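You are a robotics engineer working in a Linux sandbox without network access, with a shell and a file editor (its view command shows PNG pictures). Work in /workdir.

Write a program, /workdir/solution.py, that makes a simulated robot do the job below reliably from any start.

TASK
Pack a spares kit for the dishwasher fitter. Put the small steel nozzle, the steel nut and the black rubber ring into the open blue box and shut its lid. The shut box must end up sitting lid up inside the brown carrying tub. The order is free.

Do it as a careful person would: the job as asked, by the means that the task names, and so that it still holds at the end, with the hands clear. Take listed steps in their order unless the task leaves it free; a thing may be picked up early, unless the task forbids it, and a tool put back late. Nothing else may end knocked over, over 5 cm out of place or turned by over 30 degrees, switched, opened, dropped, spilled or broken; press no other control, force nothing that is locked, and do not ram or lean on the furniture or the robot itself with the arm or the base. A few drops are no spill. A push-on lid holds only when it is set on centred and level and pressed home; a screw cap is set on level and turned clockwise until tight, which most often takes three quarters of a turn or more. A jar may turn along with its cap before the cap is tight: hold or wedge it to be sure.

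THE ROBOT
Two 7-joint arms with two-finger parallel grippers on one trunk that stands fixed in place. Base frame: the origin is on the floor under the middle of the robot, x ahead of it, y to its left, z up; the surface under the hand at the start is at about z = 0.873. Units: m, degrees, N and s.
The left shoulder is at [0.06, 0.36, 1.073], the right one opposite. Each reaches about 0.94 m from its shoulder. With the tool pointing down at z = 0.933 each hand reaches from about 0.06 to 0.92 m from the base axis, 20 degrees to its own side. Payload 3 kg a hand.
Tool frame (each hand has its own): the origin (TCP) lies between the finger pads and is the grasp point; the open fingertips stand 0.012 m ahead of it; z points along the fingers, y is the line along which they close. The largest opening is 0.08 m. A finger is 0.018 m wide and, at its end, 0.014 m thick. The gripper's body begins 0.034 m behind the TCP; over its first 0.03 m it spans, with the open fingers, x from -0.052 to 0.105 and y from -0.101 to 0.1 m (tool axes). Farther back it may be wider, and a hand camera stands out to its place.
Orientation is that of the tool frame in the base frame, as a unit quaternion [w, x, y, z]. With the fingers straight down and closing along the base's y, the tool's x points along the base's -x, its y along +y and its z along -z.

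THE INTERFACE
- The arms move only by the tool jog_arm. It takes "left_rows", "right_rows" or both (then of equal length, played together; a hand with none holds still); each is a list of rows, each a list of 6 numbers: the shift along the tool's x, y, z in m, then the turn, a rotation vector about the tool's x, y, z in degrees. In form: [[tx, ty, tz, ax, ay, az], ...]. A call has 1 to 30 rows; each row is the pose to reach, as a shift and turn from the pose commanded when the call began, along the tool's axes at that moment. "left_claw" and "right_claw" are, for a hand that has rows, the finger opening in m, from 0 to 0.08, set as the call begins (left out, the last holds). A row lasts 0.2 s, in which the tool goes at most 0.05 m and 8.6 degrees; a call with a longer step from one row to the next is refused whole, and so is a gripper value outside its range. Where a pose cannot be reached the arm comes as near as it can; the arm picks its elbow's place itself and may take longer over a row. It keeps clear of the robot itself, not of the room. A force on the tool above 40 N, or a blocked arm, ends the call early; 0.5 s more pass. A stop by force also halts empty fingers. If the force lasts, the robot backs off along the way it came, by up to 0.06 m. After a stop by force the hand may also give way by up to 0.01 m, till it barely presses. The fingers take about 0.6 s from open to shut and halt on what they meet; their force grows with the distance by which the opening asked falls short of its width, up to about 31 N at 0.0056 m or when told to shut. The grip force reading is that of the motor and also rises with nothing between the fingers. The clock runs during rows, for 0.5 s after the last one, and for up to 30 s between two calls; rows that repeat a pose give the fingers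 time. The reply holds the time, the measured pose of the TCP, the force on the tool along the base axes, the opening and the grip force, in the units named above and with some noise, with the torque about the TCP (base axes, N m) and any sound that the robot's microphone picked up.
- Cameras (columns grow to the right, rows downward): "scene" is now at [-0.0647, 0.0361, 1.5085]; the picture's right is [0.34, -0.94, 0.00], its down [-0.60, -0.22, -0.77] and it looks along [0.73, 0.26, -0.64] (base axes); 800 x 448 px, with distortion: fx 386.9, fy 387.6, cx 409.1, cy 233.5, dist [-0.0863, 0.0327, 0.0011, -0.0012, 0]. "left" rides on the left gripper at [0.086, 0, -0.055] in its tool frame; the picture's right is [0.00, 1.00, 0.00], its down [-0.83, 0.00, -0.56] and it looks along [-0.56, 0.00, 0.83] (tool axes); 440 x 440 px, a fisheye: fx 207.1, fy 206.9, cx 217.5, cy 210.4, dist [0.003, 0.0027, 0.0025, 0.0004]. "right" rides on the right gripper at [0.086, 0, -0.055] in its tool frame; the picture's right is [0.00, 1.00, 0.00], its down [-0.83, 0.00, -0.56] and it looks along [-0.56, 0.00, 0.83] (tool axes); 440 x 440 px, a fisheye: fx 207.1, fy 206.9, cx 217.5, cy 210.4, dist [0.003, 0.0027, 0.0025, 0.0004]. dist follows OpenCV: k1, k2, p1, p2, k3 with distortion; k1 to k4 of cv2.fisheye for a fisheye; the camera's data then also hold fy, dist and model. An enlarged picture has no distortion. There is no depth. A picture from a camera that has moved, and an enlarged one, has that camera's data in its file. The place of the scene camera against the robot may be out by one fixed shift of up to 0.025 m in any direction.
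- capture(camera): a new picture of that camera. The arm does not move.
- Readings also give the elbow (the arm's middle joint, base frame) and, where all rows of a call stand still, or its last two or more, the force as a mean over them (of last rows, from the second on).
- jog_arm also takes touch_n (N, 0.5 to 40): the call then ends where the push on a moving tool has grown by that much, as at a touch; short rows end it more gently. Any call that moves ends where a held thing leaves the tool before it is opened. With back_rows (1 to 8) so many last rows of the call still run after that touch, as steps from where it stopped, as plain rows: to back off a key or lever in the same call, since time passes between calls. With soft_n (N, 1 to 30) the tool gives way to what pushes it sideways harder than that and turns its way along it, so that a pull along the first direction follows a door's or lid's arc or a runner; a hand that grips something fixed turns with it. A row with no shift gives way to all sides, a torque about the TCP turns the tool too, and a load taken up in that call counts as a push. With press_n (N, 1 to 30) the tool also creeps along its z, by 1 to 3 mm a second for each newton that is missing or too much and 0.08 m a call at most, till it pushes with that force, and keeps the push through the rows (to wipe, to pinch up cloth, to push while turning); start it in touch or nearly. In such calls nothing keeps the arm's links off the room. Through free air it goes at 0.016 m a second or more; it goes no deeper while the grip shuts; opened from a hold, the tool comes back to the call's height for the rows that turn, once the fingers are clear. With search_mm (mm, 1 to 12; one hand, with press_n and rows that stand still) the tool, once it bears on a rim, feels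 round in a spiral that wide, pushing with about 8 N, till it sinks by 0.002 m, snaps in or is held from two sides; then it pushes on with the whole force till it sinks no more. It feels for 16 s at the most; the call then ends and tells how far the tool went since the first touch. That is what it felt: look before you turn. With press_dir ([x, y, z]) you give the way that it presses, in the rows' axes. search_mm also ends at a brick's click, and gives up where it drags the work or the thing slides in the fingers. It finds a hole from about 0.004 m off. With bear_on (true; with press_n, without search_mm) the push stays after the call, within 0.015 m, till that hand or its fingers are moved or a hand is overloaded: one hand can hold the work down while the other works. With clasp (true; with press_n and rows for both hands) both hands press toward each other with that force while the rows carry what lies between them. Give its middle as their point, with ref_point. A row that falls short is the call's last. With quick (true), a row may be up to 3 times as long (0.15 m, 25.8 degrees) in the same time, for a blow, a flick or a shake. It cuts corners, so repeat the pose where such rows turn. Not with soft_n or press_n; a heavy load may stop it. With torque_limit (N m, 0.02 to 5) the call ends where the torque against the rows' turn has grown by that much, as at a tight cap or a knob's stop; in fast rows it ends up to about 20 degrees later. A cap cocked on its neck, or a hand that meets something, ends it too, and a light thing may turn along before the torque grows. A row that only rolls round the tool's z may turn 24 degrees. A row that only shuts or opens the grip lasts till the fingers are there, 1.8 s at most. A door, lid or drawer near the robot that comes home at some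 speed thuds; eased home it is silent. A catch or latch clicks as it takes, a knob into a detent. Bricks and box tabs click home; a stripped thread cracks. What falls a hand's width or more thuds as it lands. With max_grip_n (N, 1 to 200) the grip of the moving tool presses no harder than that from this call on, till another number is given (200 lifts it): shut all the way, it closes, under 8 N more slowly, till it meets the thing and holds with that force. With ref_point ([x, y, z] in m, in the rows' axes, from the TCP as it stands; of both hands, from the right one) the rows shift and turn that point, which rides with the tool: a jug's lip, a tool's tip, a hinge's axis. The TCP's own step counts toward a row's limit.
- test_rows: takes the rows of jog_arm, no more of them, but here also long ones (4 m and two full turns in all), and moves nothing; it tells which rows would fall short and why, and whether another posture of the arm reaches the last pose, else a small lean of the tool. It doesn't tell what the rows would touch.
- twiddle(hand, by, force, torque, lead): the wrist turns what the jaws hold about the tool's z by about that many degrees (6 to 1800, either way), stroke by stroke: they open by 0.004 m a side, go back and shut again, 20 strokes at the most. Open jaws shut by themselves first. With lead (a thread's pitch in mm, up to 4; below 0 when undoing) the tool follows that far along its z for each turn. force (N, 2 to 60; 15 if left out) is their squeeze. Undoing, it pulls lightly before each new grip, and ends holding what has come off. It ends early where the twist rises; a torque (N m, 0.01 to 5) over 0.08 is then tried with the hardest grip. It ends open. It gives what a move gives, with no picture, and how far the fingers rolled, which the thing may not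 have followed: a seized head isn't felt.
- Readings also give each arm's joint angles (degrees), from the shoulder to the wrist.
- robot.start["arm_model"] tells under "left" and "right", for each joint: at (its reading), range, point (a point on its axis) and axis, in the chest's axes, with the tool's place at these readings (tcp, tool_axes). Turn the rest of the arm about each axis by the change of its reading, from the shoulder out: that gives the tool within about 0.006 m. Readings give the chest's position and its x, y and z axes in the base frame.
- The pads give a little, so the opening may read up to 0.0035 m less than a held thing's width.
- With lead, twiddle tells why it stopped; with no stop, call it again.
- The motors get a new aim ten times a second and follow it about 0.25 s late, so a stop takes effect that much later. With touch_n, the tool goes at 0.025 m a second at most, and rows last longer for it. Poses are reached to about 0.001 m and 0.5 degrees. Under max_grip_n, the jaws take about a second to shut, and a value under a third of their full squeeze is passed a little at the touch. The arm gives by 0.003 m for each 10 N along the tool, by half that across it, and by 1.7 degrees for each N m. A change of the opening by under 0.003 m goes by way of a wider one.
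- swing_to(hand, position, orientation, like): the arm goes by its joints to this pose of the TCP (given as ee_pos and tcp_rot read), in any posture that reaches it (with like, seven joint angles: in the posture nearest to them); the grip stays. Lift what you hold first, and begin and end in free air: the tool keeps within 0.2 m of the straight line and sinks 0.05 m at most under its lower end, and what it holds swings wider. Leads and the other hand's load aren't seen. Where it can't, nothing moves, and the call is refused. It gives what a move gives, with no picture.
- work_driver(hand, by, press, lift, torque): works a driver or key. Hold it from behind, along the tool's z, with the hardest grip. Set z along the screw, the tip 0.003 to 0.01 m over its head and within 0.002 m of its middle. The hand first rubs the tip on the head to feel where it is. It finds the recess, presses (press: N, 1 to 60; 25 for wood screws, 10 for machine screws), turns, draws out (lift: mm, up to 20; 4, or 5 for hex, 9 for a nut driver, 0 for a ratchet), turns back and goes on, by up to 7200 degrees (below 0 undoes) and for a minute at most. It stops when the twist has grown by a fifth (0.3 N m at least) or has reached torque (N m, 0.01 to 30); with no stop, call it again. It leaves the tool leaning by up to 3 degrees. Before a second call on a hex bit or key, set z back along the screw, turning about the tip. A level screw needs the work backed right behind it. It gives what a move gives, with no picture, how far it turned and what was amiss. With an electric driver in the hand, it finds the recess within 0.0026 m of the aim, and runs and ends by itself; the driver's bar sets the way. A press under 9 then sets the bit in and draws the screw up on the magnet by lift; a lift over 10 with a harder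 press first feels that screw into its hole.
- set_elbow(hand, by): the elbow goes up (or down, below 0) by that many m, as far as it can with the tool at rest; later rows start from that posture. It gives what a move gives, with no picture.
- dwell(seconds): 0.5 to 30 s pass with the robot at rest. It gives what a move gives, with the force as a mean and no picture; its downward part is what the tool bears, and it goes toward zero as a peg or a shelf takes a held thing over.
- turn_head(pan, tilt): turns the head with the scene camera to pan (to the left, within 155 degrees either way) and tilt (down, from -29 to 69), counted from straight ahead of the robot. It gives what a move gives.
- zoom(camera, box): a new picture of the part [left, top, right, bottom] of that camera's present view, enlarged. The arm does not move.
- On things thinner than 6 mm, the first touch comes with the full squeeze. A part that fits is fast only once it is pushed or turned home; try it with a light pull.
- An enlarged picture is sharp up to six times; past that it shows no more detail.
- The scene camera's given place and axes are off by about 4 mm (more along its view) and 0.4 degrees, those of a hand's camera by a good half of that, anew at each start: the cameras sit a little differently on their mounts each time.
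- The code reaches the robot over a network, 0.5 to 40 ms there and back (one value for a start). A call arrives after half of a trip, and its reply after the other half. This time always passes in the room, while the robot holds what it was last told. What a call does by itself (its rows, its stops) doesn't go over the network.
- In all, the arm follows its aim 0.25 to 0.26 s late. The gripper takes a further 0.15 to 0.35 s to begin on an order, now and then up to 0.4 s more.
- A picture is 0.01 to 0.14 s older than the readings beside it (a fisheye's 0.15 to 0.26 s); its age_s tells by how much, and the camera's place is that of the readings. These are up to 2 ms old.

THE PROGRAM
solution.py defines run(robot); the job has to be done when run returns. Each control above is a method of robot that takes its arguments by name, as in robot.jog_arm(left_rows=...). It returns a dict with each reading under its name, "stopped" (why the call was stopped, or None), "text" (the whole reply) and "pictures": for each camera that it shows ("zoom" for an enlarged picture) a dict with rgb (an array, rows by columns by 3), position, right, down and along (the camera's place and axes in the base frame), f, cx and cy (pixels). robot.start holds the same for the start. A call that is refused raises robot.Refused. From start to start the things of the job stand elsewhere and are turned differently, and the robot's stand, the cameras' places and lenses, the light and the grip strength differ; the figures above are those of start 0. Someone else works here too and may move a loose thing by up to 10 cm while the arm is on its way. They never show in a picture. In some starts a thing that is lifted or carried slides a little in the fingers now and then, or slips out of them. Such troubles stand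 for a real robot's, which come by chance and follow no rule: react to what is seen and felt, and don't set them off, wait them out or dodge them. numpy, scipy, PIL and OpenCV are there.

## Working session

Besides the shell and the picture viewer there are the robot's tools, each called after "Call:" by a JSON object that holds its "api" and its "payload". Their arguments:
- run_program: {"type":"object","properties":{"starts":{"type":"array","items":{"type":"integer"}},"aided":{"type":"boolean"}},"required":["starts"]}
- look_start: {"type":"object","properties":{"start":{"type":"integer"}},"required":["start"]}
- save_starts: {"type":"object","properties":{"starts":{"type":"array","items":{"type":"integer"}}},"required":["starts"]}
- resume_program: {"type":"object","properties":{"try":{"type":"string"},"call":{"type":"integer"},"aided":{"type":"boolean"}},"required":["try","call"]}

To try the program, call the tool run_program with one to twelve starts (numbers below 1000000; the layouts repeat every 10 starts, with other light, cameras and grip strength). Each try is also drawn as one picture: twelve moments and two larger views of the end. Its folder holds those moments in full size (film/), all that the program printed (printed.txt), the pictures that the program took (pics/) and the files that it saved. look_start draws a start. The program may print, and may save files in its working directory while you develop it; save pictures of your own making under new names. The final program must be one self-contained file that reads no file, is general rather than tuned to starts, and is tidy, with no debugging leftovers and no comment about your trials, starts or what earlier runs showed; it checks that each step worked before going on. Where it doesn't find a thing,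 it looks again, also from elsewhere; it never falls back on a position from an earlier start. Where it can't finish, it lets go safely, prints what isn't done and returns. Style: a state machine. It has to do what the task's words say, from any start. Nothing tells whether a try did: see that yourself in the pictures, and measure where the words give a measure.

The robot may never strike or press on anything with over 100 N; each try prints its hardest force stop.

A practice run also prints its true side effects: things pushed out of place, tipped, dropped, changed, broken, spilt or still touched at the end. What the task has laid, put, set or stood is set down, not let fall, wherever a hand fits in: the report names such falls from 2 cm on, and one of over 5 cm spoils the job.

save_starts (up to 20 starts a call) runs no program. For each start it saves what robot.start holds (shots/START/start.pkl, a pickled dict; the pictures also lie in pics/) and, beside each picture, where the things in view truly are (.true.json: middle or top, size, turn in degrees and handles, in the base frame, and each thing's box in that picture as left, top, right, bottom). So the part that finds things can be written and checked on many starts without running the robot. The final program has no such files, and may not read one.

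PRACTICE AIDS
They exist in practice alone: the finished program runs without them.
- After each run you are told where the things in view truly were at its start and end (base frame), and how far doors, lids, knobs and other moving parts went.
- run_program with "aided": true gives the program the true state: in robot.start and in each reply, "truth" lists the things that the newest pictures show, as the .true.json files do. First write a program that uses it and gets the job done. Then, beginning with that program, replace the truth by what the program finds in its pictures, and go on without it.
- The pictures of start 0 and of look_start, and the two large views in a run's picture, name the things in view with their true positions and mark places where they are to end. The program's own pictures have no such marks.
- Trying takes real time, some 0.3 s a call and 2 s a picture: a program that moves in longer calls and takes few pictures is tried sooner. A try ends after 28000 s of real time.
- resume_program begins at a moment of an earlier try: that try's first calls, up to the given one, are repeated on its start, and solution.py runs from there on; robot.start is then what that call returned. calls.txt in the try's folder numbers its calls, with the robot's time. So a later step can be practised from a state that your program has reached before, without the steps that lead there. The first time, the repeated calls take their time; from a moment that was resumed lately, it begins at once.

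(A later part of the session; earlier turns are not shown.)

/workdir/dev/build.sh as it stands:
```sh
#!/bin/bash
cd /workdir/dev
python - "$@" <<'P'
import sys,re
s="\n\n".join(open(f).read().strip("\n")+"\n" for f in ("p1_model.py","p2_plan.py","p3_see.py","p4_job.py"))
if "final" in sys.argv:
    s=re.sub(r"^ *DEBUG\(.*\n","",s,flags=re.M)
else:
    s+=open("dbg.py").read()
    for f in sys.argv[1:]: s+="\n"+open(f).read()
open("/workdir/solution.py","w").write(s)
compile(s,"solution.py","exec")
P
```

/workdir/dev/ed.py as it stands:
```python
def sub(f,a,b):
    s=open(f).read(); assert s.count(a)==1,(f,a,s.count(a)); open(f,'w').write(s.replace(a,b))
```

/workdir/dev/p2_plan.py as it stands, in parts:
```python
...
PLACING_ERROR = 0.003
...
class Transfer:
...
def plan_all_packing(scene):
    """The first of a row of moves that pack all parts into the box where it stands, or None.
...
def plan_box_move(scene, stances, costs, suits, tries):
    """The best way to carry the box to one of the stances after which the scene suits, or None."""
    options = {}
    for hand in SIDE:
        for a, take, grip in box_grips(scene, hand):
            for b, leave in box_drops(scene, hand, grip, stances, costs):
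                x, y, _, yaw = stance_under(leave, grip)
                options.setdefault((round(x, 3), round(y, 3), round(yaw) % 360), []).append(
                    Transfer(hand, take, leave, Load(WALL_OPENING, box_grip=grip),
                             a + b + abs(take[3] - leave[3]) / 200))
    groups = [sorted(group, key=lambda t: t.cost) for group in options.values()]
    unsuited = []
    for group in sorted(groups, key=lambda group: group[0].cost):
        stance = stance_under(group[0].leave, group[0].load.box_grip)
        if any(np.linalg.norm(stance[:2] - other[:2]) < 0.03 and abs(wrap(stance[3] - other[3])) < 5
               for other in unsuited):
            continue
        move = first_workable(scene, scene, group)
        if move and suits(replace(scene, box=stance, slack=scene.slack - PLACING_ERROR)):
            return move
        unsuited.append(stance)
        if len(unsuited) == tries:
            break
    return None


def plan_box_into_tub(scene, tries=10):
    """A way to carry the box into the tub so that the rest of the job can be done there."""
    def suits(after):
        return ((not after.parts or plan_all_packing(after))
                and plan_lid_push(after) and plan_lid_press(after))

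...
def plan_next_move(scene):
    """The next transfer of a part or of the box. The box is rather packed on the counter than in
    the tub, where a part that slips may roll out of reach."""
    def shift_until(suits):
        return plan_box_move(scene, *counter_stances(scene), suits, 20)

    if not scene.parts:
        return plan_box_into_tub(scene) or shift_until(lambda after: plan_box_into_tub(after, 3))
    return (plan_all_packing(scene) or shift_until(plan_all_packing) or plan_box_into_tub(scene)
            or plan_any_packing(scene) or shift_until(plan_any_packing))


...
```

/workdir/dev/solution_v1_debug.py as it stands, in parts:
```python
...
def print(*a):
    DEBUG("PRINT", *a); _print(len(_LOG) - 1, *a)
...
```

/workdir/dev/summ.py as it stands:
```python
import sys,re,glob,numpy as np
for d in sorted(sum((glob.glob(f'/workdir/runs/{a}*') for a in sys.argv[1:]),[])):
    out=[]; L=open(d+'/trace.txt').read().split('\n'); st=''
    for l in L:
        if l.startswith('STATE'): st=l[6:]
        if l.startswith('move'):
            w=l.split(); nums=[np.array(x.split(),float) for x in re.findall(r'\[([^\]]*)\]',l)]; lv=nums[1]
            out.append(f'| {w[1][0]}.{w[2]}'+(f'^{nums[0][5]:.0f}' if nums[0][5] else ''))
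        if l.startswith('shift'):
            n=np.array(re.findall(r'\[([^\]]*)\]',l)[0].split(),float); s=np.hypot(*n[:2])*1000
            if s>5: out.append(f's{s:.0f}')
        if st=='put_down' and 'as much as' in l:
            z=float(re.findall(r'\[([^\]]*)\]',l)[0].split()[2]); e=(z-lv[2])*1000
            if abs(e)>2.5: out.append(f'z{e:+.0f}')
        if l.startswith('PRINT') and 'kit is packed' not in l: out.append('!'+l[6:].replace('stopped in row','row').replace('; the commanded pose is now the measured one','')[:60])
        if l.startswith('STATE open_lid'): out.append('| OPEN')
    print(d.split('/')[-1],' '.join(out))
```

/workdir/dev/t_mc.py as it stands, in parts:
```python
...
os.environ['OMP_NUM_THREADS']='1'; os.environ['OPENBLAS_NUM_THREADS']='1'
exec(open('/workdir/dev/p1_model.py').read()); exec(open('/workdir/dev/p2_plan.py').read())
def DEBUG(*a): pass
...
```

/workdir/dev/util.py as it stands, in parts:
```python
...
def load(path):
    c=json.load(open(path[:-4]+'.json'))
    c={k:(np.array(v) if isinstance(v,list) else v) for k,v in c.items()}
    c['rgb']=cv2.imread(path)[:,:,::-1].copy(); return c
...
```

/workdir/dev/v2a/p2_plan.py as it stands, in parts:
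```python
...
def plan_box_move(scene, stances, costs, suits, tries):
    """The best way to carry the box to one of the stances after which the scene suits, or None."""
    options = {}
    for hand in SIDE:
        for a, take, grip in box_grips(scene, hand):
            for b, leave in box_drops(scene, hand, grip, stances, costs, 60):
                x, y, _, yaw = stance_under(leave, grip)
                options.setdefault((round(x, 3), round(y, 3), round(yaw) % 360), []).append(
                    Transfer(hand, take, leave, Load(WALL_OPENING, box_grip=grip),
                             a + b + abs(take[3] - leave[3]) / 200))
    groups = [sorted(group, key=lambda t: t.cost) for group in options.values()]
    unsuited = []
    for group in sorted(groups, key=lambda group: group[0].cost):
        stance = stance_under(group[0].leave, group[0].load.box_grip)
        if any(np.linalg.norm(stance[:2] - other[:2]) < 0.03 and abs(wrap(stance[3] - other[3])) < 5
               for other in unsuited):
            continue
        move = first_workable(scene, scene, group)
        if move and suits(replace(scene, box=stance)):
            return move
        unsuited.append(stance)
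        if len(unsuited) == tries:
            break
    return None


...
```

```bash
cd /workdir/dev; python - <<'P'
from ed import sub
sub('p2_plan.py','''        if move and suits(replace(scene, box=stance, slack=scene.slack - PLACING_ERROR)):''','''        if move and suits(replace(scene, box=stance)):''')
sub('p2_plan.py','''    if not scene.parts:
        return plan_box_into_tub(scene) or shift_until(lambda after: plan_box_into_tub(after, 3))
    return (plan_all_packing(scene) or shift_until(plan_all_packing) or plan_box_into_tub(scene)
''','''    def packs_with_ease(after):
        return plan_all_packing(replace(after, slack=after.slack - PLACING_ERROR))

    if not scene.parts:
        return plan_box_into_tub(scene) or shift_until(lambda after: plan_box_into_tub(after, 3))
    return (plan_all_packing(scene) or shift_until(packs_with_ease) or plan_box_into_tub(scene)
''')
P
(time python t_mc.py "range(10,100)") > /tmp/mc1.txt 2>&1; cat /tmp/mc1.txt
```

```text
11 ok   *box r.box r.ring r.nut r.nozzle l.boxT 13s
10 ok   *box r.ring^12/12 r.nut r.nozzle l.boxT 18s
13 ok   *box r.ring^12/12 r.nut^-12/-12 r.nozzle^-12/-12 r.boxT 6s
12 ok   *box r.ring r.box r.nut l.nozzle l.boxT 13s
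15 ok   *box r.ring^-24/-24 r.nut^12/12 r.nozzle r.boxT 5s
16 ok   *box r.ring^-12/-12 r.nut^-12/-12 r.nozzle^12/12 r.boxT 4s
17 ok   *box r.ring^12/12 r.nut r.nozzle^-12/-12 l.boxT 4s
18 ok   *box r.ring^12/12 r.nut^-12/-12 r.nozzle^-12/-12 r.boxT^-12/-12 3s
19 ok   *box r.ring r.nut r.nozzle^-24/-12 r.boxT 4s
20 ok   l.box l.ring r.nut *nozzle l.nozzle^-12/-12 l.boxT^12/12 14s
21 ok   r.ring^-12/-12 *nut r.nut^12/12 r.nozzle^-12/-12 r.box l.boxT 8s
22 ok   r.ring r.nut l.nozzle l.boxT 4s
14 ok   *box r.box r.ring r.nut r.nozzle^-12/-12 l.boxT 51s
23 ok   *ring r.ring^-12/-12 r.nut^-12/-12 r.nozzle^12/12 r.boxT 5s
25 ok   r.ring^12/12 r.nut^12/12 *nozzle r.nozzle^-12/-12 r.boxT^-12/-12 3s
26 ok   r.ring^-12/-12 r.nut^12/12 r.nozzle^-12/-12 r.boxT 2s
27 ok   *ring r.ring r.nut r.nozzle l.boxT^-12/-12 4s
28 ok   r.ring^12/12 r.nut^12/12 *nozzle r.box r.nozzle r.boxT 5s
29 ok   r.ring r.nut r.nozzle^-24/-12 l.boxT 3s
30 ok   *box l.ring^-12/-12 l.nut^-12/-12 r.nozzle l.boxT 13s
24 ok   r.box *ring r.ring r.nut r.nozzle^-12/-12 r.boxT 34s
31 ok   *box r.ring^12/12 r.nut^-12/-12 l.nozzle^-24/-12 l.boxT^-12/-12 3s
33 ok   *box r.box r.ring r.nut r.nozzle l.boxT 8s
32 ok   *box r.ring r.box r.nut l.nozzle l.boxT 11s
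35 ok   *box r.ring^12/12 r.nut r.nozzle l.boxT 4s
36 ok   *box r.box r.ring r.nut r.nozzle r.boxT^12/12 8s
37 ok   *box r.ring^0/12 r.nut r.nozzle r.boxT^12/12 3s
38 ok   *box r.box r.ring r.nut r.nozzle r.boxT 7s
39 ok   *box r.ring r.nut r.nozzle^-24/-12 l.boxT 4s
40 ok   l.box l.ring *nut r.nut^-24/-24 r.nozzle l.boxT 13s
41 ok   r.ring^-12/-12 r.nut^12/12 *nozzle r.nozzle^-12/-12 r.box l.boxT 8s
42 ok   *ring r.ring r.nut l.nozzle l.boxT 5s
43 ok   r.ring^-12/-12 r.nut^-12/-12 *nozzle r.nozzle^-24/-12 r.boxT 3s
34 ok   *box r.box r.ring r.nut r.nozzle^-12/-12 r.boxT 67s
45 ok   r.ring^12/12 r.nut^12/12 r.nozzle r.boxT^-12/-12 3s
46 ok   r.ring^-12/-12 r.nut^12/12 *nozzle r.nozzle^-24/-24 r.boxT 3s
47 ok   *ring r.ring r.nut r.nozzle l.boxT^-12/-12 3s
48 ok   *ring r.ring^12/12 r.nut^12/12 r.nozzle^-12/-12 r.boxT^-12/-12 4s
49 ok   *ring r.ring r.nut r.nozzle^-24/-12 l.boxT 5s
44 ok   r.box r.ring *nut r.nut r.nozzle^-12/-12 r.boxT 43s
50 ok   *box r.ring^12/12 r.nut^12/12 r.nozzle l.boxT 20s
52 ok   *box r.ring r.nut r.nozzle l.boxT 7s
51 ok   *box r.box r.ring r.nut r.nozzle l.boxT 12s
53 ok   *box r.ring^12/12 r.nut^-12/-12 r.nozzle^-12/-12 r.boxT^-12/-12 5s
55 ok   *box r.ring^-12/-12 r.nut^12/12 r.nozzle^-12/-12 r.boxT 4s
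56 ok   *box r.ring r.nut^12/12 r.nozzle^-24/-12 r.boxT^12/12 5s
57 ok   *box r.ring r.nut r.nozzle r.boxT^12/12 5s
58 ok   *box r.ring^12/12 r.nut^12/12 r.nozzle^-12/-12 r.boxT 3s
59 ok   *box r.ring^-24/-12 r.nut r.nozzle^-24/-12 l.boxT 4s
60 ok   *box l.ring r.nut r.nozzle l.boxT 16s
61 ok   r.ring^-12/-12 *box r.nut^-12/-12 r.nozzle^-12/-12 r.box^-12/-12 l.boxT 7s
62 ok   r.ring *box r.nut r.nozzle l.boxT 6s
63 ok   r.ring^-12/-12 *box l.nut^12/12 l.nozzle r.boxT^-12/-12 4s
54 ok   *box r.box r.ring r.nut r.nozzle^-12/-12 r.boxT 78s
65 ok   *box r.ring^12/12 r.nut^12/12 r.nozzle^-12/-12 r.boxT 4s
66 ok   r.ring^-12/-12 r.nut^12/12 r.nozzle^-12/-12 *box r.boxT 3s
67 ok   r.ring r.nut r.nozzle *box l.boxT^-12/-12 2s
64 ok   r.box r.ring *box r.nut r.nozzle^-12/-12 r.boxT 38s
68 ok   r.ring^12/12 *box r.box r.nut r.nozzle r.boxT 8s
69 ok   *box r.ring^-12/-12 r.nut r.nozzle^-24/0 l.boxT 5s
71 ok   *ring r.ring^12/12 r.nut^-12/-12 r.nozzle^-12/-12 r.box l.boxT 9s
70 ok   l.box *ring l.ring^12/12 r.nut r.nozzle l.boxT^12/12 16s
72 ok   *ring r.ring r.nut l.nozzle l.boxT 6s
73 ok   *ring r.ring^-12/-12 r.nut^-12/-12 r.nozzle^-12/-12 r.boxT 5s
75 ok   *ring r.ring^-12/-12 r.nut^12/12 r.nozzle^12/12 r.boxT^-12/-12 4s
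76 ok   *ring r.ring^12/12 r.nut^12/12 r.nozzle^-12/-12 r.boxT 4s
77 ok   *ring r.ring r.nut r.nozzle l.boxT^-12/-12 5s
78 ok   *ring r.ring^12/12 r.nut^12/12 r.nozzle^-12/-12 r.boxT 4s
79 ok   *ring r.ring r.nut r.nozzle^-24/-12 l.boxT 4s
74 ok   r.box *ring r.ring r.nut r.nozzle^-12/-12 r.boxT 38s
80 ok   l.box l.ring r.nut *box r.nozzle l.boxT 17s
82 ok   r.ring r.nut *box l.nozzle l.boxT 4s
83 ok   r.ring^-12/-12 r.nut^-12/-12 *box l.nozzle r.boxT 3s
81 ok   *box r.box r.ring r.nut r.nozzle l.boxT 9s
85 ok   r.ring^12/12 r.nut^12/12 *box r.nozzle^-12/0 r.boxT 4s
86 ok   r.ring^-12/-12 r.nut^12/12 r.nozzle^-12/-12 *box r.boxT 3s
87 ok   r.ring r.nut *box r.nozzle l.boxT 3s
88 ok   r.ring^12/12 r.nut^12/12 *box r.nozzle^12/12 r.boxT^-12/-12 3s
89 ok   r.ring r.nut r.nozzle^-24/-12 *box l.boxT 6s
90 ok   *box l.ring^-12/-12 r.nut r.nozzle^12/12 l.boxT 15s
84 ok   r.box r.ring *box r.nut r.nozzle^-12/-12 l.boxT 37s
92 ok   *box r.ring r.nut l.nozzle l.boxT 5s
91 ok   *box r.nozzle^24/12 r.nut^-12/-12 r.ring^-12/-12 r.box^-12/-12 l.boxT 10s
93 ok   *box r.ring r.nut r.nozzle r.boxT 5s
95 ok   *box r.box r.ring r.nut r.nozzle l.boxT 9s
96 ok   *box r.box r.ring r.nut r.nozzle r.boxT 8s
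97 ok   *box r.ring^-12/-12 r.nut r.nozzle r.boxT 4s
98 ok   *box r.ring^-12/-12 r.nut^-12/-12 r.nozzle^12/12 r.boxT 3s
99 ok   *box r.ring^-12/-12 r.nut r.nozzle^-24/-12 l.boxT 4s
94 ok   *box r.box r.ring r.nut r.nozzle^-12/-12 r.boxT 68s
90 of 90

real	8m23.753s
user	15m59.780s
sys	0m2.833s
```

```bash
cd /workdir/dev; sed -i 's/STATE open_lid/STATE lift_lid/' summ.py; ./build.sh; wc -l ../solution.py
```

```text
1649 ../solution.py
```

Call:
{"api": "run_program", "payload": {"starts": [40,41,42,43,44,45,46,47,48,49]}}

```text
start 40: the program ran to its end; ended at 362 s after 155 calls; force stops 0; side effects: none; picture: runs/025_start40/film.png
truly, at the start (base frame, m): rinse nozzle middle [0.512, 0.023, 0.885], turned 102.0 degrees; lunch box middle [0.647, -0.067, 0.894], turned 114.0 degrees; wash arm nut middle [0.416, -0.21, 0.881], turned -173.0 degrees; drain seal middle [0.445, -0.27, 0.876], turned 76.0 degrees; clearing tub middle [0.65, 0.35, 0.938], turned -86.0 degrees; lunch box lid middle [0.545, -0.112, 0.983], turned to 105.0 degrees (shut 0.0, open 105.0); levelling foot middle [0.724, -0.39, 0.894], turned -90.0 degrees
truly, at the end (base frame, m): rinse nozzle middle [0.627, 0.389, 0.894], turned -129.0 degrees; lunch box middle [0.651, 0.371, 0.899], turned -86.0 degrees; wash arm nut middle [0.628, 0.431, 0.89], turned -39.0 degrees; drain seal middle [0.645, 0.331, 0.885], turned 147.0 degrees; clearing tub middle [0.65, 0.35, 0.938], turned -86.0 degrees; lunch box lid middle [0.648, 0.371, 0.945], turned to -0.0 degrees (shut 0.0, open 105.0)
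truly, parts that move: lunch box lid turns from 0 (shut) to 105 (open) degrees: 105 at the start, -0 to 105 on the way, -0 at the end
155 The kit is packed, shut and in the tub.
cpu 61 pics 43

start 41: the program ran to its end; ended at 351 s after 156 calls; force stops 0; side effects: none; picture: runs/025_start41/film.png
truly, at the start (base frame, m): rinse nozzle middle [0.554, -0.099, 0.885], turned -155.0 degrees; lunch box middle [0.744, -0.11, 0.894], turned 53.0 degrees; wash arm nut middle [0.556, -0.351, 0.881], turned -78.0 degrees; drain seal middle [0.748, -0.417, 0.876], turned -98.0 degrees; clearing tub middle [0.634, 0.369, 0.938], turned 179.0 degrees; lunch box lid middle [0.655, -0.043, 0.983], turned to 105.0 degrees (shut 0.0, open 105.0)
truly, at the end (base frame, m): rinse nozzle middle [0.648, 0.438, 0.894], turned -110.0 degrees; lunch box middle [0.636, 0.374, 0.899], turned -90.0 degrees; wash arm nut middle [0.613, 0.42, 0.89], turned 142.0 degrees; drain seal middle [0.63, 0.334, 0.885], turned -149.0 degrees; clearing tub middle [0.634, 0.369, 0.938], turned 179.0 degrees; lunch box lid middle [0.633, 0.374, 0.945], turned to -0.0 degrees (shut 0.0, open 105.0)
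truly, parts that move: lunch box lid turns from 0 (shut) to 105 (open) degrees: 105 at the start, -0 to 105 on the way, -0 at the end
156 The kit is packed, shut and in the tub.
cpu 50 pics 43

start 42: the program ran to its end; ended at 283 s after 132 calls; force stops 0; side effects: none; picture: runs/025_start42/film.png
truly, at the start (base frame, m): rinse nozzle middle [0.47, 0.05, 0.885], turned -171.0 degrees; lunch box middle [0.718, -0.005, 0.894], turned -68.0 degrees; wash arm nut middle [0.538, -0.097, 0.881], turned 72.0 degrees; drain seal middle [0.632, -0.299, 0.876], turned 143.0 degrees; clearing tub middle [0.666, 0.424, 0.938], turned -74.0 degrees; lunch box lid middle [0.821, 0.037, 0.983], turned to 105.0 degrees (shut 0.0, open 105.0)
truly, at the end (base frame, m): rinse nozzle middle [0.742, 0.342, 0.894], turned 90.0 degrees; lunch box middle [0.714, 0.336, 0.899], turned -164.0 degrees; wash arm nut middle [0.762, 0.374, 0.89], turned -26.0 degrees; drain seal middle [0.674, 0.336, 0.885], turned 52.0 degrees; clearing tub middle [0.666, 0.424, 0.938], turned -74.0 degrees; lunch box lid middle [0.714, 0.339, 0.945], turned to -0.0 degrees (shut 0.0, open 105.0)
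truly, parts that move: lunch box lid turns from 0 (shut) to 105 (open) degrees: 105 at the start, -0 to 105 on the way, -0 at the end
132 The kit is packed, shut and in the tub.
cpu 40 pics 38

start 43: the program ran to its end; ended at 296 s after 129 calls; force stops 0; side effects: none; picture: runs/025_start43/film.png
truly, at the start (base frame, m): rinse nozzle middle [0.388, -0.007, 0.885], turned -129.0 degrees; lunch box middle [0.685, -0.115, 0.894], turned 44.0 degrees; wash arm nut middle [0.453, -0.111, 0.881], turned 1.0 degrees; drain seal middle [0.586, -0.39, 0.876], turned 72.0 degrees; clearing tub middle [0.555, 0.333, 0.938], turned -107.0 degrees; lunch box lid middle [0.607, -0.034, 0.983], turned to 105.0 degrees (shut 0.0, open 105.0)
truly, at the end (base frame, m): rinse nozzle middle [0.52, 0.29, 0.894], turned 147.0 degrees; lunch box middle [0.55, 0.315, 0.899], turned -17.0 degrees; wash arm nut middle [0.499, 0.318, 0.89], turned 89.0 degrees; drain seal middle [0.586, 0.297, 0.885], turned 14.0 degrees; clearing tub middle [0.555, 0.333, 0.938], turned -107.0 degrees; lunch box lid middle [0.549, 0.312, 0.945], turned to -0.0 degrees (shut 0.0, open 105.0)
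truly, parts that move: lunch box lid turns from 0 (shut) to 105 (open) degrees: 105 at the start, -0 to 105 on the way, -0 at the end
129 The kit is packed, shut and in the tub.
cpu 40 pics 35

start 44: the program ran to its end; ended at 356 s after 150 calls; force stops 0; side effects: none; picture: runs/025_start44/film.png
truly, at the start (base frame, m): rinse nozzle middle [0.547, -0.06, 0.885], turned -16.0 degrees; lunch box middle [0.572, -0.234, 0.894], turned 89.0 degrees; wash arm nut middle [0.494, -0.395, 0.881], turned 139.0 degrees; drain seal middle [0.517, -0.46, 0.876], turned -174.0 degrees; clearing tub middle [0.547, 0.247, 0.938], turned -87.0 degrees; lunch box lid middle [0.46, -0.232, 0.983], turned to 105.0 degrees (shut 0.0, open 105.0)
truly, at the end (base frame, m): rinse nozzle middle [0.51, 0.287, 0.894], turned -65.0 degrees; lunch box middle [0.544, 0.27, 0.899], turned -87.0 degrees; wash arm nut middle [0.537, 0.225, 0.89], turned 112.0 degrees; drain seal middle [0.535, 0.32, 0.885], turned 149.0 degrees; clearing tub middle [0.547, 0.247, 0.938], turned -87.0 degrees; lunch box lid middle [0.542, 0.27, 0.945], turned to -0.0 degrees (shut 0.0, open 105.0)
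truly, parts that move: lunch box lid turns from 0 (shut) to 105 (open) degrees: 105 at the start, -0 to 105 on the way, -0 at the end
150 The kit is packed, shut and in the tub.
cpu 77 pics 40

start 45: the program ran to its end; ended at 294 s after 130 calls; force stops 0; side effects: none; picture: runs/025_start45/film.png
truly, at the start (base frame, m): rinse nozzle middle [0.53, -0.303, 0.885], turned 146.0 degrees; lunch box middle [0.764, -0.236, 0.894], turned 103.0 degrees; wash arm nut middle [0.487, -0.205, 0.881], turned -70.0 degrees; drain seal middle [0.591, -0.456, 0.876], turned -135.0 degrees; clearing tub middle [0.585, 0.318, 0.938], turned -105.0 degrees; lunch box lid middle [0.655, -0.261, 0.983], turned to 105.0 degrees (shut 0.0, open 105.0)
truly, at the end (base frame, m): rinse nozzle middle [0.55, 0.316, 0.894], turned 28.0 degrees; lunch box middle [0.591, 0.343, 0.899], turned -106.0 degrees; wash arm nut middle [0.57, 0.285, 0.89], turned 81.0 degrees; drain seal middle [0.584, 0.384, 0.885], turned 20.0 degrees; clearing tub middle [0.585, 0.318, 0.938], turned -105.0 degrees; lunch box lid middle [0.588, 0.343, 0.945], turned to -0.0 degrees (shut 0.0, open 105.0)
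truly, parts that move: lunch box lid turns from 0 (shut) to 105 (open) degrees: 105 at the start, -0 to 105 on the way, -0 at the end
130 The kit is packed, shut and in the tub.
cpu 35 pics 35

start 46: the program ran to its end; ended at 389 s after 178 calls; force stops 0; side effects: none; picture: runs/025_start46/film.png
truly, at the start (base frame, m): rinse nozzle middle [0.574, -0.425, 0.885], turned 12.0 degrees; lunch box middle [0.685, -0.26, 0.894], turned 84.0 degrees; wash arm nut middle [0.441, -0.189, 0.881], turned 0.0 degrees; drain seal middle [0.807, -0.416, 0.876], turned -78.0 degrees; clearing tub middle [0.655, 0.159, 0.938], turned 86.0 degrees; lunch box lid middle [0.574, -0.248, 0.983], turned to 105.0 degrees (shut 0.0, open 105.0)
truly, at the end (base frame, m): rinse nozzle middle [0.629, 0.16, 0.894], turned -30.0 degrees; lunch box middle [0.654, 0.156, 0.899], turned -3.0 degrees; wash arm nut middle [0.602, 0.135, 0.89], turned -83.0 degrees; drain seal middle [0.688, 0.13, 0.885], turned -152.0 degrees; clearing tub middle [0.655, 0.159, 0.938], turned 87.0 degrees; lunch box lid middle [0.654, 0.154, 0.945], turned to -0.0 degrees (shut 0.0, open 105.0)
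truly, parts that move: lunch box lid turns from 0 (shut) to 105 (open) degrees: 105 at the start, -0 to 105 on the way, -0 at the end
39 carry: the box or its lid is not where it should be
178 The kit is packed, shut and in the tub.
cpu 62 pics 54

start 47: the program ran to its end; ended at 310 s after 137 calls; force stops 0; side effects: none; picture: runs/025_start47/film.png
truly, at the start (base frame, m): rinse nozzle middle [0.558, -0.194, 0.885], turned -77.0 degrees; lunch box middle [0.761, -0.211, 0.894], turned 177.0 degrees; wash arm nut middle [0.414, -0.145, 0.881], turned -167.0 degrees; drain seal middle [0.57, -0.423, 0.876], turned 85.0 degrees; clearing tub middle [0.624, 0.155, 0.938], turned -8.0 degrees; lunch box lid middle [0.756, -0.323, 0.983], turned to 105.0 degrees (shut 0.0, open 105.0)
truly, at the end (base frame, m): rinse nozzle middle [0.617, 0.159, 0.894], turned -119.0 degrees; lunch box middle [0.647, 0.16, 0.899], turned 172.0 degrees; wash arm nut middle [0.593, 0.19, 0.89], turned -134.0 degrees; drain seal middle [0.687, 0.162, 0.885], turned 44.0 degrees; clearing tub middle [0.624, 0.155, 0.938], turned -8.0 degrees; lunch box lid middle [0.647, 0.163, 0.945], turned to -0.0 degrees (shut 0.0, open 105.0)
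truly, parts that move: lunch box lid turns from 0 (shut) to 105 (open) degrees: 105 at the start, -0 to 105 on the way, -0 at the end
137 The kit is packed, shut and in the tub.
cpu 41 pics 39

start 48: the program ran to its end; ended at 275 s after 123 calls; force stops 0; side effects: none; picture: runs/025_start48/film.png
truly, at the start (base frame, m): rinse nozzle middle [0.439, -0.297, 0.885], turned -9.0 degrees; lunch box middle [0.632, -0.222, 0.894], turned 78.0 degrees; wash arm nut middle [0.626, -0.466, 0.881], turned -145.0 degrees; drain seal middle [0.792, -0.39, 0.876], turned 177.0 degrees; clearing tub middle [0.69, 0.2, 0.938], turned -98.0 degrees; lunch box lid middle [0.522, -0.2, 0.983], turned to 105.0 degrees (shut 0.0, open 105.0)
truly, at the end (base frame, m): rinse nozzle middle [0.705, 0.157, 0.894], turned -40.0 degrees; lunch box middle [0.682, 0.183, 0.899], turned -8.0 degrees; wash arm nut middle [0.735, 0.156, 0.89], turned 124.0 degrees; drain seal middle [0.642, 0.164, 0.885], turned 74.0 degrees; clearing tub middle [0.69, 0.2, 0.938], turned -98.0 degrees; lunch box lid middle [0.682, 0.181, 0.945], turned to -0.0 degrees (shut 0.0, open 105.0)
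truly, parts that move: lunch box lid turns from 0 (shut) to 105 (open) degrees: 105 at the start, -0 to 105 on the way, -0 at the end
123 The kit is packed, shut and in the tub.
cpu 34 pics 31

start 49: the program ran to its end; ended at 1258 s after 698 calls; force stops 0; side effects: seal is still touched; picture: runs/025_start49/film.png
truly, at the start (base frame, m): rinse nozzle middle [0.468, -0.004, 0.885], turned -125.0 degrees; lunch box middle [0.668, -0.237, 0.894], turned -145.0 degrees; wash arm nut middle [0.474, -0.185, 0.881], turned 169.0 degrees; drain seal middle [0.543, -0.45, 0.876], turned -25.0 degrees; clearing tub middle [0.537, 0.293, 0.938], turned -89.0 degrees; lunch box lid middle [0.733, -0.328, 0.983], turned to 105.0 degrees (shut 0.0, open 105.0)
truly, at the end (base frame, m): rinse nozzle middle [0.468, -0.004, 0.885], turned -125.0 degrees; lunch box middle [0.668, -0.237, 0.894], turned -145.0 degrees; wash arm nut middle [0.475, -0.184, 0.881], turned 169.0 degrees; drain seal middle [0.288, -0.523, 1.261], turned 0.0 degrees; clearing tub middle [0.537, 0.293, 0.938], turned -89.0 degrees; lunch box lid middle [0.733, -0.328, 0.983], turned to 105.0 degrees (shut 0.0, open 105.0)
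truly, parts that move: lunch box lid turns from 0 (shut) to 105 (open) degrees: 105 at the start, 105 to 105 on the way, 105 at the end
42 inspect: a part that was set down is not to be seen in the box
115 grip: the fingers met something on their way down
189 grip: the fingers met something on their way down
263 grip: the fingers met something on their way down
338 grip: the fingers met something on their way down
413 grip: the fingers met something on their way down
487 grip: the fingers met something on their way down
514 survey: the right hand fell short of its goal
540 survey: the right hand fell short of its goal
566 survey: the right hand fell short of its goal
592 survey: the right hand fell short of its goal
618 survey: the right hand fell short of its goal
644 survey: the right hand fell short of its goal
670 survey: the right hand fell short of its goal
696 survey: the right hand fell short of its goal
698 The ring was set down in the box, but couldn't be made out there afterwards.
698 Not done: the nut is not in the box; the nozzle is not in the box; the box is not in the tub; the lid is not pressed shut.
cpu 462 pics 430
```

```bash
cd /workdir; python dev/summ.py 025 | cut -c1-400; grep -v "^tile" runs/025_start49/trace.txt | sed -n 18,75p | cut -c1-260
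```

```text
025_start40 | l.box | l.ring | r.nut s8 | r.nozzle | l.box s6
025_start41 | r.ring^-12 | r.nut^12 | r.nozzle^-12 | r.box | l.box
025_start42 | r.ring | r.nut | l.nozzle s5 | l.box
025_start43 | r.ring^-12 s6 | r.nut^-12 | r.nozzle^12 | r.box
025_start44 | r.box s6 | r.ring | r.nut | r.nozzle^-12 | r.box
025_start45 | r.ring^12 | r.nut^12 | r.nozzle | r.box^-12 s8
025_start46 | r.ring^-12 s5 !carry: the box or its lid is not where it should be | r.ring^12 | r.nut^12 | r.nozzle^-12 | r.box
025_start47 | r.ring | r.nut | r.nozzle z+3 | l.box^-12 s6
025_start48 | r.ring^12 | r.nut^12 | r.nozzle^-12 z+5 | r.box s6
025_start49 | r.ring !inspect: a part that was set down is not to be seen in the b | r.nut !grip: the fingers met something on their way down | r.nut !grip: the fingers met something on their way down | r.nut !grip: the fingers met something on their way down | r.nut !grip: the fingers met something on their way down | r.nut !grip: the fingers met something on their way down | r.nut !grip: the fin
   15 zoom [201, 12, 326, 137]
   16 zoom [174, 120, 292, 238]
   17 zoom [261, 62, 379, 180]
   18 zoom [70, 41, 194, 165]
   19 zoom [112, 0, 239, 126]
   20 zoom [79, 105, 189, 215]
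STATE choose
STATE reach
move right ring [0.545 -0.450 0.886 -30.0 0.000 0.000] [0.628 -0.256 0.890 -29.8 0.000 0.000] True
   21 42.000 r [0.544 -0.450 1.097 -29.9 -0.221 -0.059] F [0.4, 0.1, -0.2] w 0.070 0.000  
   22 48.500 r [0.545 -0.448 0.950 -30.3 0.221 0.060] F [-0.9, 0.2, 0.0] w 0.070 0.100  
   23 49.400 r [0.545 -0.450 0.947 -29.8 0.222 0.059] F [0.9, -0.3, -0.2] w 0.070 0.000  
   24 capture 
   25 zoom [118, 93, 305, 280]
near ring 0.755 [0.544 -0.451] nut 0.482 [0.541 -0.450] nozzle 0.362 [0.544 -0.446]
shift [-0.001 -0.001 0.000 0.000 0.000 0.000] [0.012]
STATE grip
   26 50.900 r [0.545 -0.450 0.946 -29.8 -0.052 -0.251] F [0.2, 0.8, 0.4] w 0.070 0.000  
   27 54.000 r [0.542 -0.451 0.891 -30.3 -0.191 -0.171] F [0.5, 0.2, 0.0] w 0.070 0.100  
   28 56.500 r [0.543 -0.452 0.885 -30.2 -0.089 0.332] F [-0.3, -0.4, -0.6] w 0.070 0.100 stopped in row 10 (right hand): the force on the tool changed by as much as was asked; the commanded 
   29 60.400 r [0.543 -0.452 0.885 -30.2 -0.089 0.332] F [-1.1, -0.3, 0.5] w 0.029 4.400  
   30 61.900 r [0.546 -0.452 0.945 -29.7 0.000 0.000] F [-0.1, 0.4, 0.0] w 0.029 3.700  
STATE carry
   31 65.800 r [0.627 -0.256 0.953 -29.7 -0.029 0.111] F [0.3, 0.1, 0.0] w 0.029 3.800  
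   32 66.700 r [0.629 -0.256 0.951 -30.2 -0.030 0.111] F [0.0, 0.2, 0.2] w 0.029 3.900  
   33 capture 
box 0.051 [0.671 -0.240 0.873 214.6] 105.000
STATE put_down
   34 68.400 r [0.631 -0.254 0.950 -30.3 0.311 -0.272] F [-0.2, 0.2, -0.7] w 0.029 3.900  
   35 71.700 r [0.632 -0.254 0.899 -30.6 0.000 0.000] F [0.7, -0.2, -0.4] w 0.029 3.500  
   36 75.000 r [0.632 -0.255 0.890 -30.6 0.000 0.000] F [-0.6, -0.1, 0.1] w 0.030 7.700 stopped in row 14 (right hand): the force on the tool changed by as much as was asked; the commanded 
   37 76.200 r [0.632 -0.255 0.890 -30.6 0.000 0.000] F [0.0, -0.2, 0.2] w 0.035 4.200  
   38 77.900 r [0.632 -0.255 0.890 -30.6 0.000 0.000] F [-0.1, -0.3, -0.5] w 0.058 0.200  
   39 79.400 r [0.633 -0.253 0.950 -30.6 0.000 0.000] F [-0.2, -1.1, 0.4] w 0.058 0.100  
STATE inspect
   40 85.500 r [0.679 -0.181 1.240 90.2 0.000 0.324] F [0.4, -0.7, -0.8] w 0.058 0.000  
   41 capture 
box 0.021 [0.668 -0.236 0.873 215.2] 105.000
   42 zoom [157, 35, 288, 167]
PRINT inspect: a part that was set down is not to be seen in the box
STATE recover
   43 88.900 r [0.679 -0.181 1.240 90.1 0.000 0.324] F [0.2, -0.3, 0.0] w 0.035 16.700  
STATE survey
   44 92.500 r [0.289 -0.521 1.271 -0.115 0.114 0.115] F [-0.6, 0.0, 0.1] w 0.035 17.200  
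   45 95.000 l [0.560 0.359 1.237 0.000 0.000 0.000] F [-0.5, 0.1, 0.6] w 0.080 0.000  
   46 capture 
   47 97.500 l [0.601 0.080 1.242 -0.000 0.000 0.000] F [0.0, -0.9, -0.6] w 0.080 0.200  
   48 capture 
   49 101.300 l [0.289 0.521 1.271 -0.000 0.000 0.000] F [-1.4, 0.5, 0.9] w 0.080 0.100  
   50 104.400 r [0.482 -0.160 1.238 -0.000 0.115 0.115] F [-0.7, 0.3, -0.8] w 0.035 17.300  
   51 capture 
   52 106.900 r [0.600 -0.418 1.242 -0.000 0.115 0.115] F [0.3, 0.4, -0.2] w 0.035 17.400  
   53 capture 
tub 0.021 [0.533 0.292 0.873 91.2]
box 0.045 [0.666 -0.242 0.873 214.9] 105.000 0.356 [0.687 -0.281 0.873 328.4] 0.000
   54 122.800 r [0.560 -0.181 1.239 0.344 -0.115 0.000] F [1.1, -0.6, -0.4] w 0.035 17.400  
   55 capture 
   56 zoom [183, 37, 312, 166]
```

View /workdir/runs/025_start49/film.png

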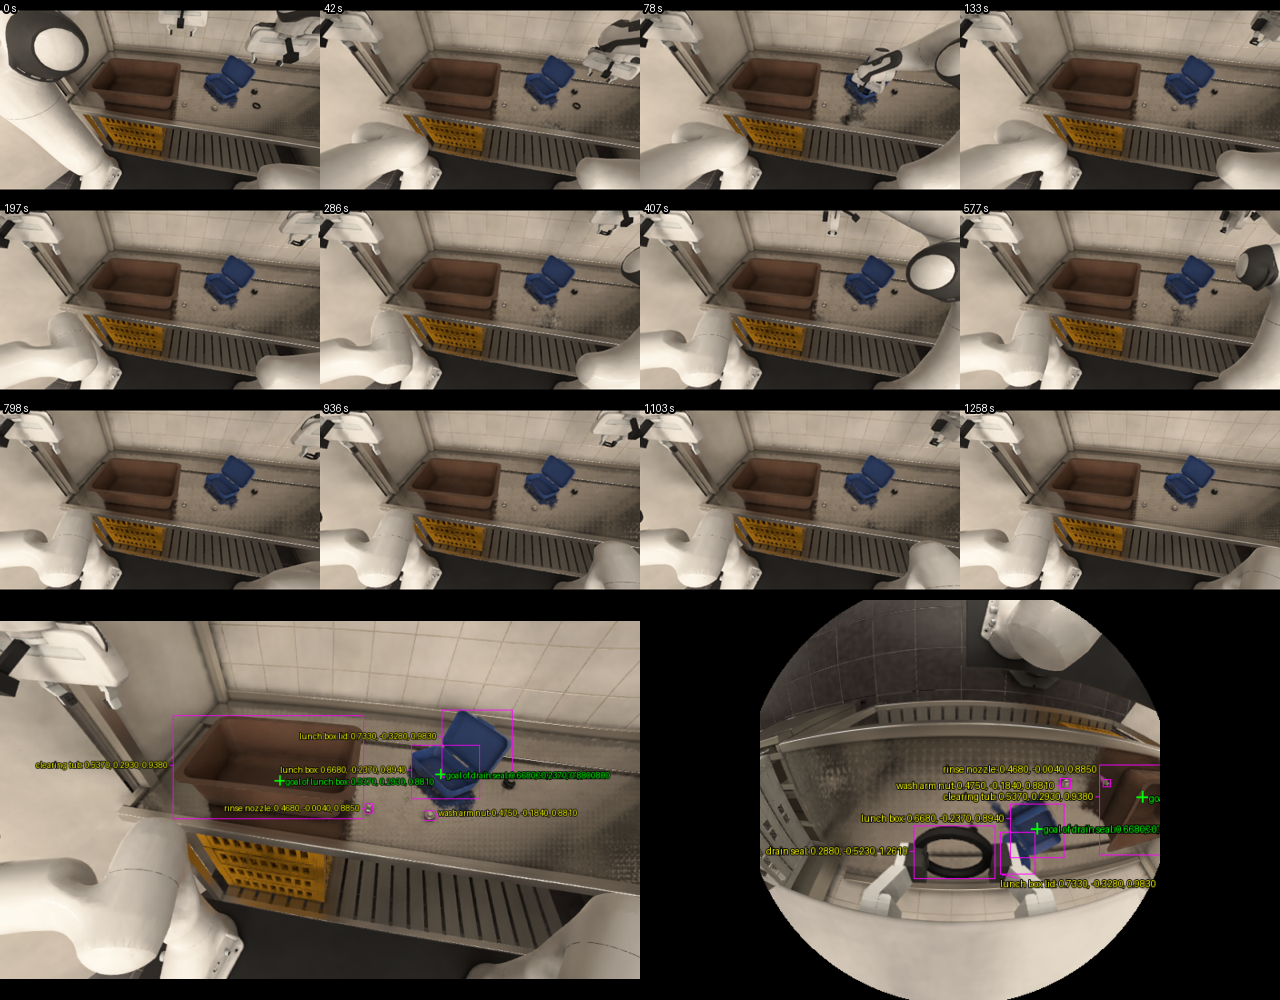

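```bash
cd /workdir; cat > dev/crop.py <<'P'
import sys,pickle,numpy as np,cv2
run=sys.argv[1]; L=pickle.load(open(f'/workdir/runs/{run}/log.pkl','rb'))
ims=[]
for i in map(int,sys.argv[2:]):
    p=list(L[i][2]['pictures'].values())[0]['rgb']
    c=cv2.resize(np.ascontiguousarray(p[210:340,110:330]),None,fx=3,fy=3,interpolation=cv2.INTER_CUBIC)
    cv2.putText(c,str(i),(5,25),0,0.8,(255,255,0),2); ims.append(c)
if len(ims)%2: ims.append(0*ims[0])
cv2.imwrite('/workdir/pics/crop.png',np.vstack([np.hstack(ims[i:i+2]) for i in range(0,len(ims),2)])[:,:,::-1])
P
grep -n "capture" runs/025_start49/trace.txt | awk '{print $2}' | head -40 | tr '\n' ' '; python dev/crop.py 025_start49 24 33 41 51; grep -v "^tile" runs/025_start49/trace.txt | grep -n -A14 "^move right nut" | head -40 | cut -c1-220
```

```text
3 5 8 10 12 24 33 41 46 48 51 53 55 63 69 75 80 84 89 94 98 101 104 107 112 120 122 125 127 129 137 143 149 154 158 163 168 172 175 178 130:move right nut [0.476 -0.186 0.886 90.0 0.000 0.000] [0.604 -0.258 0.890 74.9 0.000 0.000] True
131-   109 202.200 r [0.475 -0.187 1.101 89.7 0.082 -0.243] F [0.1, 1.0, 0.1] w 0.049 0.100  
132-   110 208.700 r [0.476 -0.186 0.951 90.0 0.081 0.081] F [-0.1, 0.0, -0.6] w 0.049 0.100  
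133-   111 209.600 r [0.476 -0.186 0.947 90.0 0.081 0.081] F [-0.4, -0.2, -1.2] w 0.049 0.100  
134-   112 capture 
135-   113 zoom [134, 115, 300, 281]
136-near nut 0.676 [0.474 -0.184]
137-shift [-0.002 0.002 0.000 0.000 0.000 0.000] [0.017]
138-STATE grip
139-   114 211.000 r [0.474 -0.184 0.946 90.0 0.081 0.081] F [-0.4, -0.3, -0.4] w 0.049 0.200  
140-   115 213.800 r [0.474 -0.182 0.901 90.0 0.081 0.081] F [0.0, -0.7, 0.5] w 0.049 0.100 stopped in row 12 (right hand): the force on the tool changed by as much as was asked; the commanded 
141-PRINT grip: the fingers met something on their way down
142-STATE recover
143-   116 216.900 r [0.473 -0.184 0.961 90.0 0.081 0.081] F [0.7, 0.8, 0.1] w 0.049 0.100  
144-   117 222.200 r [0.290 -0.521 1.269 0.345 0.458 -0.231] F [0.1, -0.8, -0.5] w 0.049 0.100  
--
215:move right nut [0.477 -0.185 0.886 0.000 0.000 0.000] [0.702 -0.189 0.890 -5.0 0.000 0.000] True
216-   183 333.400 r [0.480 -0.186 1.098 -0.228 -0.230 0.343] F [-0.1, -0.2, 0.9] w 0.048 0.000  
217-   184 339.900 r [0.477 -0.186 0.951 0.344 -0.115 -0.114] F [-0.1, 0.2, 0.8] w 0.048 0.200  
218-   185 340.800 r [0.477 -0.185 0.947 -0.229 0.344 -0.114] F [0.3, -0.2, -0.3] w 0.048 0.000  
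219-   186 capture 
220-   187 zoom [133, 111, 300, 279]
221-near nut 0.550 [0.475 -0.186]
222-shift [-0.001 -0.001 0.000 0.000 0.000 0.000] [0.038]
223-STATE grip
224-   188 342.200 r [0.475 -0.185 0.947 -0.229 -0.114 -0.229] F [-0.7, -0.2, 0.2] w 0.048 0.100  
225-   189 345.000 r [0.475 -0.185 0.901 0.230 -0.114 0.459] F [0.2, 0.1, 1.4] w 0.048 0.100 stopped in row 12 (right hand): the force on the tool changed by as much as was asked; the commanded 
226-PRINT grip: the fingers met something on their way down
227-STATE recover
228-   190 348.100 r [0.475 -0.186 0.962 0.230 -0.228 0.459] F [0.4, 0.4, 0.8] w 0.048 0.000  
229-   191 353.100 r [0.289 -0.521 1.268 -0.114 0.229 -0.229] F [0.1, 0.1, 0.6] w 0.048 0.100  
--
300:move right nut [0.477 -0.185 0.886 30.0 0.000 0.000] [0.703 -0.189 0.890 -5.1 0.000 0.000] True
301-   257 466.200 r [0.476 -0.184 1.096 29.7 -0.029 -0.111] F [0.5, -0.1, 0.8] w 0.048 0.100  
302-   258 472.800 r [0.477 -0.186 0.948 30.3 0.030 0.111] F [0.2, 0.7, 0.2] w 0.048 0.100  
303-   259 473.400 r [0.477 -0.185 0.946 29.7 0.000 0.000] F [-0.4, -0.2, -0.2] w 0.048 0.000  
304-   260 capture 
305-   261 zoom [130, 94, 318, 282]
306-near nut 0.582 [0.476 -0.185]
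307-shift [-0.001 0.000 0.000 0.000 0.000 0.000] [0.011]
```

View /workdir/pics/crop.png

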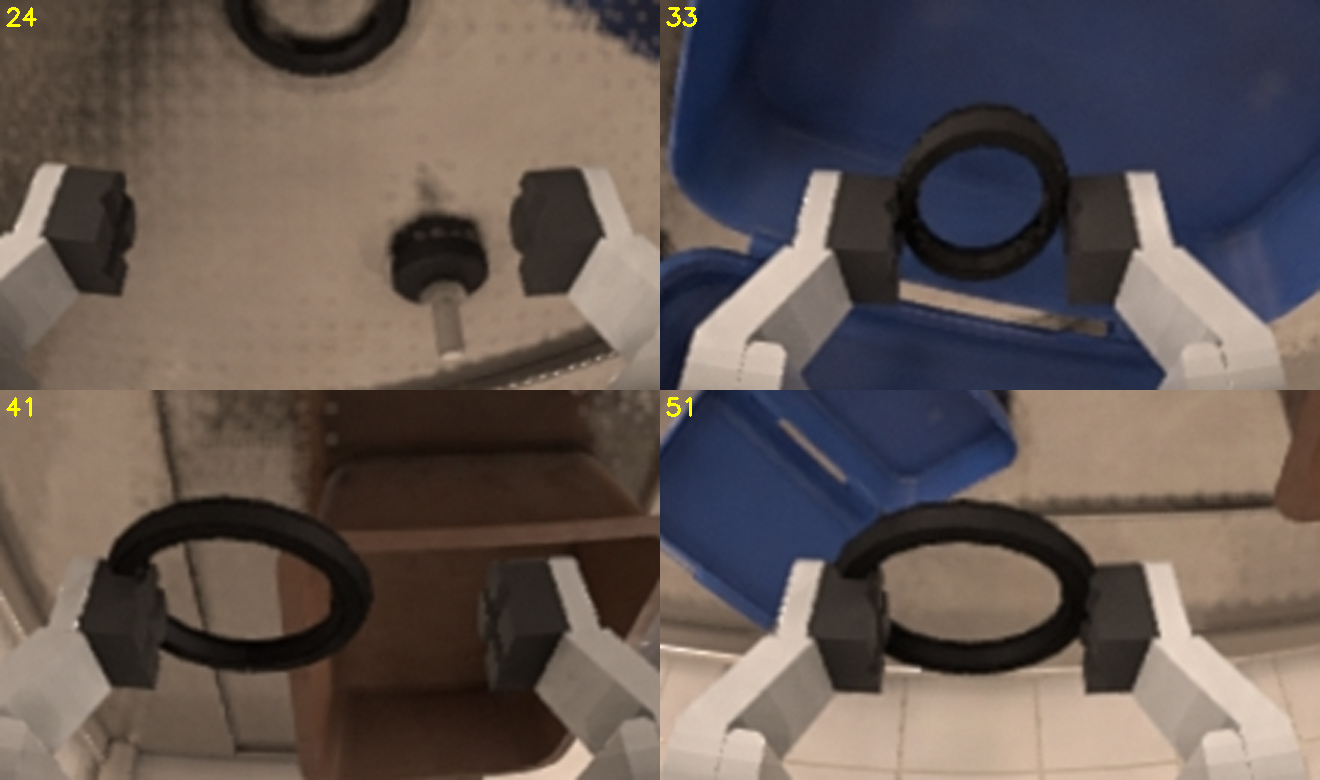

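```bash
cd /workdir; cat > dev/t_ring.py <<'P'
import re,glob,sys
for d in sorted(sum((glob.glob(f'/workdir/runs/{a}*') for a in sys.argv[1:]),[])):
    L=open(d+'/trace.txt').read().split('\n'); on=False; st=''; out=[]
    for l in L:
        if l.startswith('move'): on=' ring ' in l
        if l.startswith('STATE'):
            st=l[6:]
            if on and st in('grip','put_down'): out.append('\n      '+st[:4])
            if st in('inspect','recover'): on=False
        m=re.match(r'\s+(\d+) [\d.]+ [lr] \[(.*?)\] F \[(.*?)\] w ([\d.]+) ([\d.]+) ?(.*)',l)
        if on and m and st in('grip','put_down'):
            out.append(f"{float(m[2].split()[2])*1000:.0f}:{float(m[4])*1000:.0f}/{float(m[5]):.1f}"+('T' if 'as much' in m[6] else '!' if 'stopped' in m[6] else ''))
    print(d.split('/')[-1],' '.join(out))
P
python dev/t_ring.py 025 023 019 018
```

```text
018_start30 
      grip 931:70/0.1 890:70/0.0 885:70/0.1T 886:38/0.7 947:38/1.0 
      put_ 956:38/1.4 903:38/1.0 894:38/1.3T 895:38/0.9 895:58/0.0 955:58/0.0
018_start31 
      grip 932:70/0.1 891:70/0.1 885:70/0.1T 886:35/1.1 947:35/1.2 
      put_ 950:35/0.8 901:35/1.0 889:35/1.0T 890:35/1.1 890:58/0.1 951:58/0.0
019_start32 
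      grip 931:70/0.1 891:70/0.2 885:70/0.0T 885:35/1.9 946:35/2.0 
      put_ 950:35/2.9 900:35/2.1 889:35/1.9T 890:35/2.4 890:58/0.0 951:58/0.0
019_start33 
      grip 930:70/0.0 890:70/0.1 885:70/0.1T 885:37/2.1 946:37/2.0 
      put_ 950:37/1.6 898:37/1.8 889:37/0.7T 890:37/1.9 890:58/0.0 950:58/0.1
019_start34 
019_start35 
      grip 931:70/0.1 891:70/0.0 885:70/0.1T 886:35/1.9 947:35/2.3 
      put_ 951:35/2.5 900:35/2.3 889:35/1.9T 890:35/2.1 890:58/0.1 949:58/0.1
019_start36 
      grip 932:70/0.0 892:70/0.0 887:70/0.3T 887:40/0.7 946:40/0.9 
      put_ 951:40/1.1 898:40/1.0 891:40/0.8T 892:40/1.3 892:58/0.0 951:58/0.0
019_start37 
      grip 930:70/0.1 891:70/0.0 885:70/0.0T 886:40/0.6 946:40/0.8 
      put_ 950:40/1.1 898:40/0.7 889:40/0.9T 890:40/1.0 891:58/0.0 952:58/0.0
019_start38 
      grip 931:70/0.1 893:70/0.1 885:70/0.1T 886:35/0.6 947:35/1.0 
      put_ 950:35/1.7 899:35/1.6 889:35/1.1T 889:35/1.3 889:58/0.1 950:58/0.0
019_start39 
      grip 932:70/0.1 890:70/0.0 885:70/0.0T 885:39/0.7! 
      grip 931:70/0.1 891:70/0.0 885:70/0.0T 885:34/1.7 947:34/1.8 
      put_ 951:34/0.7 898:34/1.2 889:34/1.3T 890:34/1.6 890:58/0.1 950:58/0.1
023_start21 
023_start22 
023_start23 
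023_start27 
025_start40 
      grip 947:70/0.0 889:70/0.1 885:70/0.2T 886:32/2.5 946:32/2.5 
      put_ 951:32/2.0 899:32/2.4 890:32/2.7T 891:32/2.5 891:58/0.1 950:58/0.1
025_start41 
      grip 947:70/0.0 892:70/0.1 887:70/0.0T 887:34/2.0 948:33/1.5 
      put_ 951:34/1.9 898:33/1.4 892:34/2.1T 893:33/1.4 892:58/0.0 953:58/0.0
025_start42 
      grip 946:70/0.1 891:70/0.0 886:70/0.0T 886:37/1.3 946:37/1.7 
      put_ 950:37/1.7 900:37/1.5 889:37/1.9T 890:37/1.6 890:58/0.0 951:58/0.1
025_start43 
      grip 948:70/0.1 892:70/0.0 887:70/0.0T 887:37/2.0 946:37/1.2 
      put_ 951:37/1.7 900:37/1.6 891:37/1.4T 892:37/1.4 892:58/0.0 951:58/0.0
025_start44 
      grip 946:70/0.1 891:70/0.1 885:70/0.0T 886:32/1.7 945:32/2.4 
      put_ 951:32/2.5 900:32/2.4 889:32/2.6T 890:32/2.5 890:59/0.1 950:59/0.0
025_start45 
      grip 947:70/0.1 892:70/0.1 887:70/0.1T 887:38/0.9 947:38/0.9 
      put_ 950:38/0.9 900:38/0.7 891:36/1.5T 892:34/2.3 892:58/0.0 951:58/0.0
025_start46 
      grip 946:70/0.0 892:70/0.1 887:70/0.2T 887:38/1.8 947:38/1.0 
      grip 946:70/0.1 893:70/0.0 887:70/0.1T 887:35/2.7 947:35/2.2 
      put_ 950:35/2.2 900:35/2.0 891:35/2.7T 892:35/2.0 892:58/0.1 951:58/0.1
025_start47 
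      grip 945:70/0.0 891:70/0.1 885:70/0.1T 886:32/2.6 945:32/2.4 
      put_ 950:32/2.3 900:32/2.1 889:32/2.8T 890:32/1.5 890:58/0.0 949:58/0.0
025_start48 
      grip 947:70/0.1 892:70/0.0 887:70/0.3T 887:37/1.1 946:37/1.8 
      put_ 951:37/1.9 900:37/1.8 891:37/1.3T 892:37/1.6 892:58/0.1 951:58/0.0
025_start49 
      grip 946:70/0.0 891:70/0.1 885:70/0.1T 885:29/4.4 945:29/3.7 
      put_ 950:29/3.9 899:29/3.5 890:30/7.7T 890:35/4.2 890:58/0.2 950:58/0.1
```

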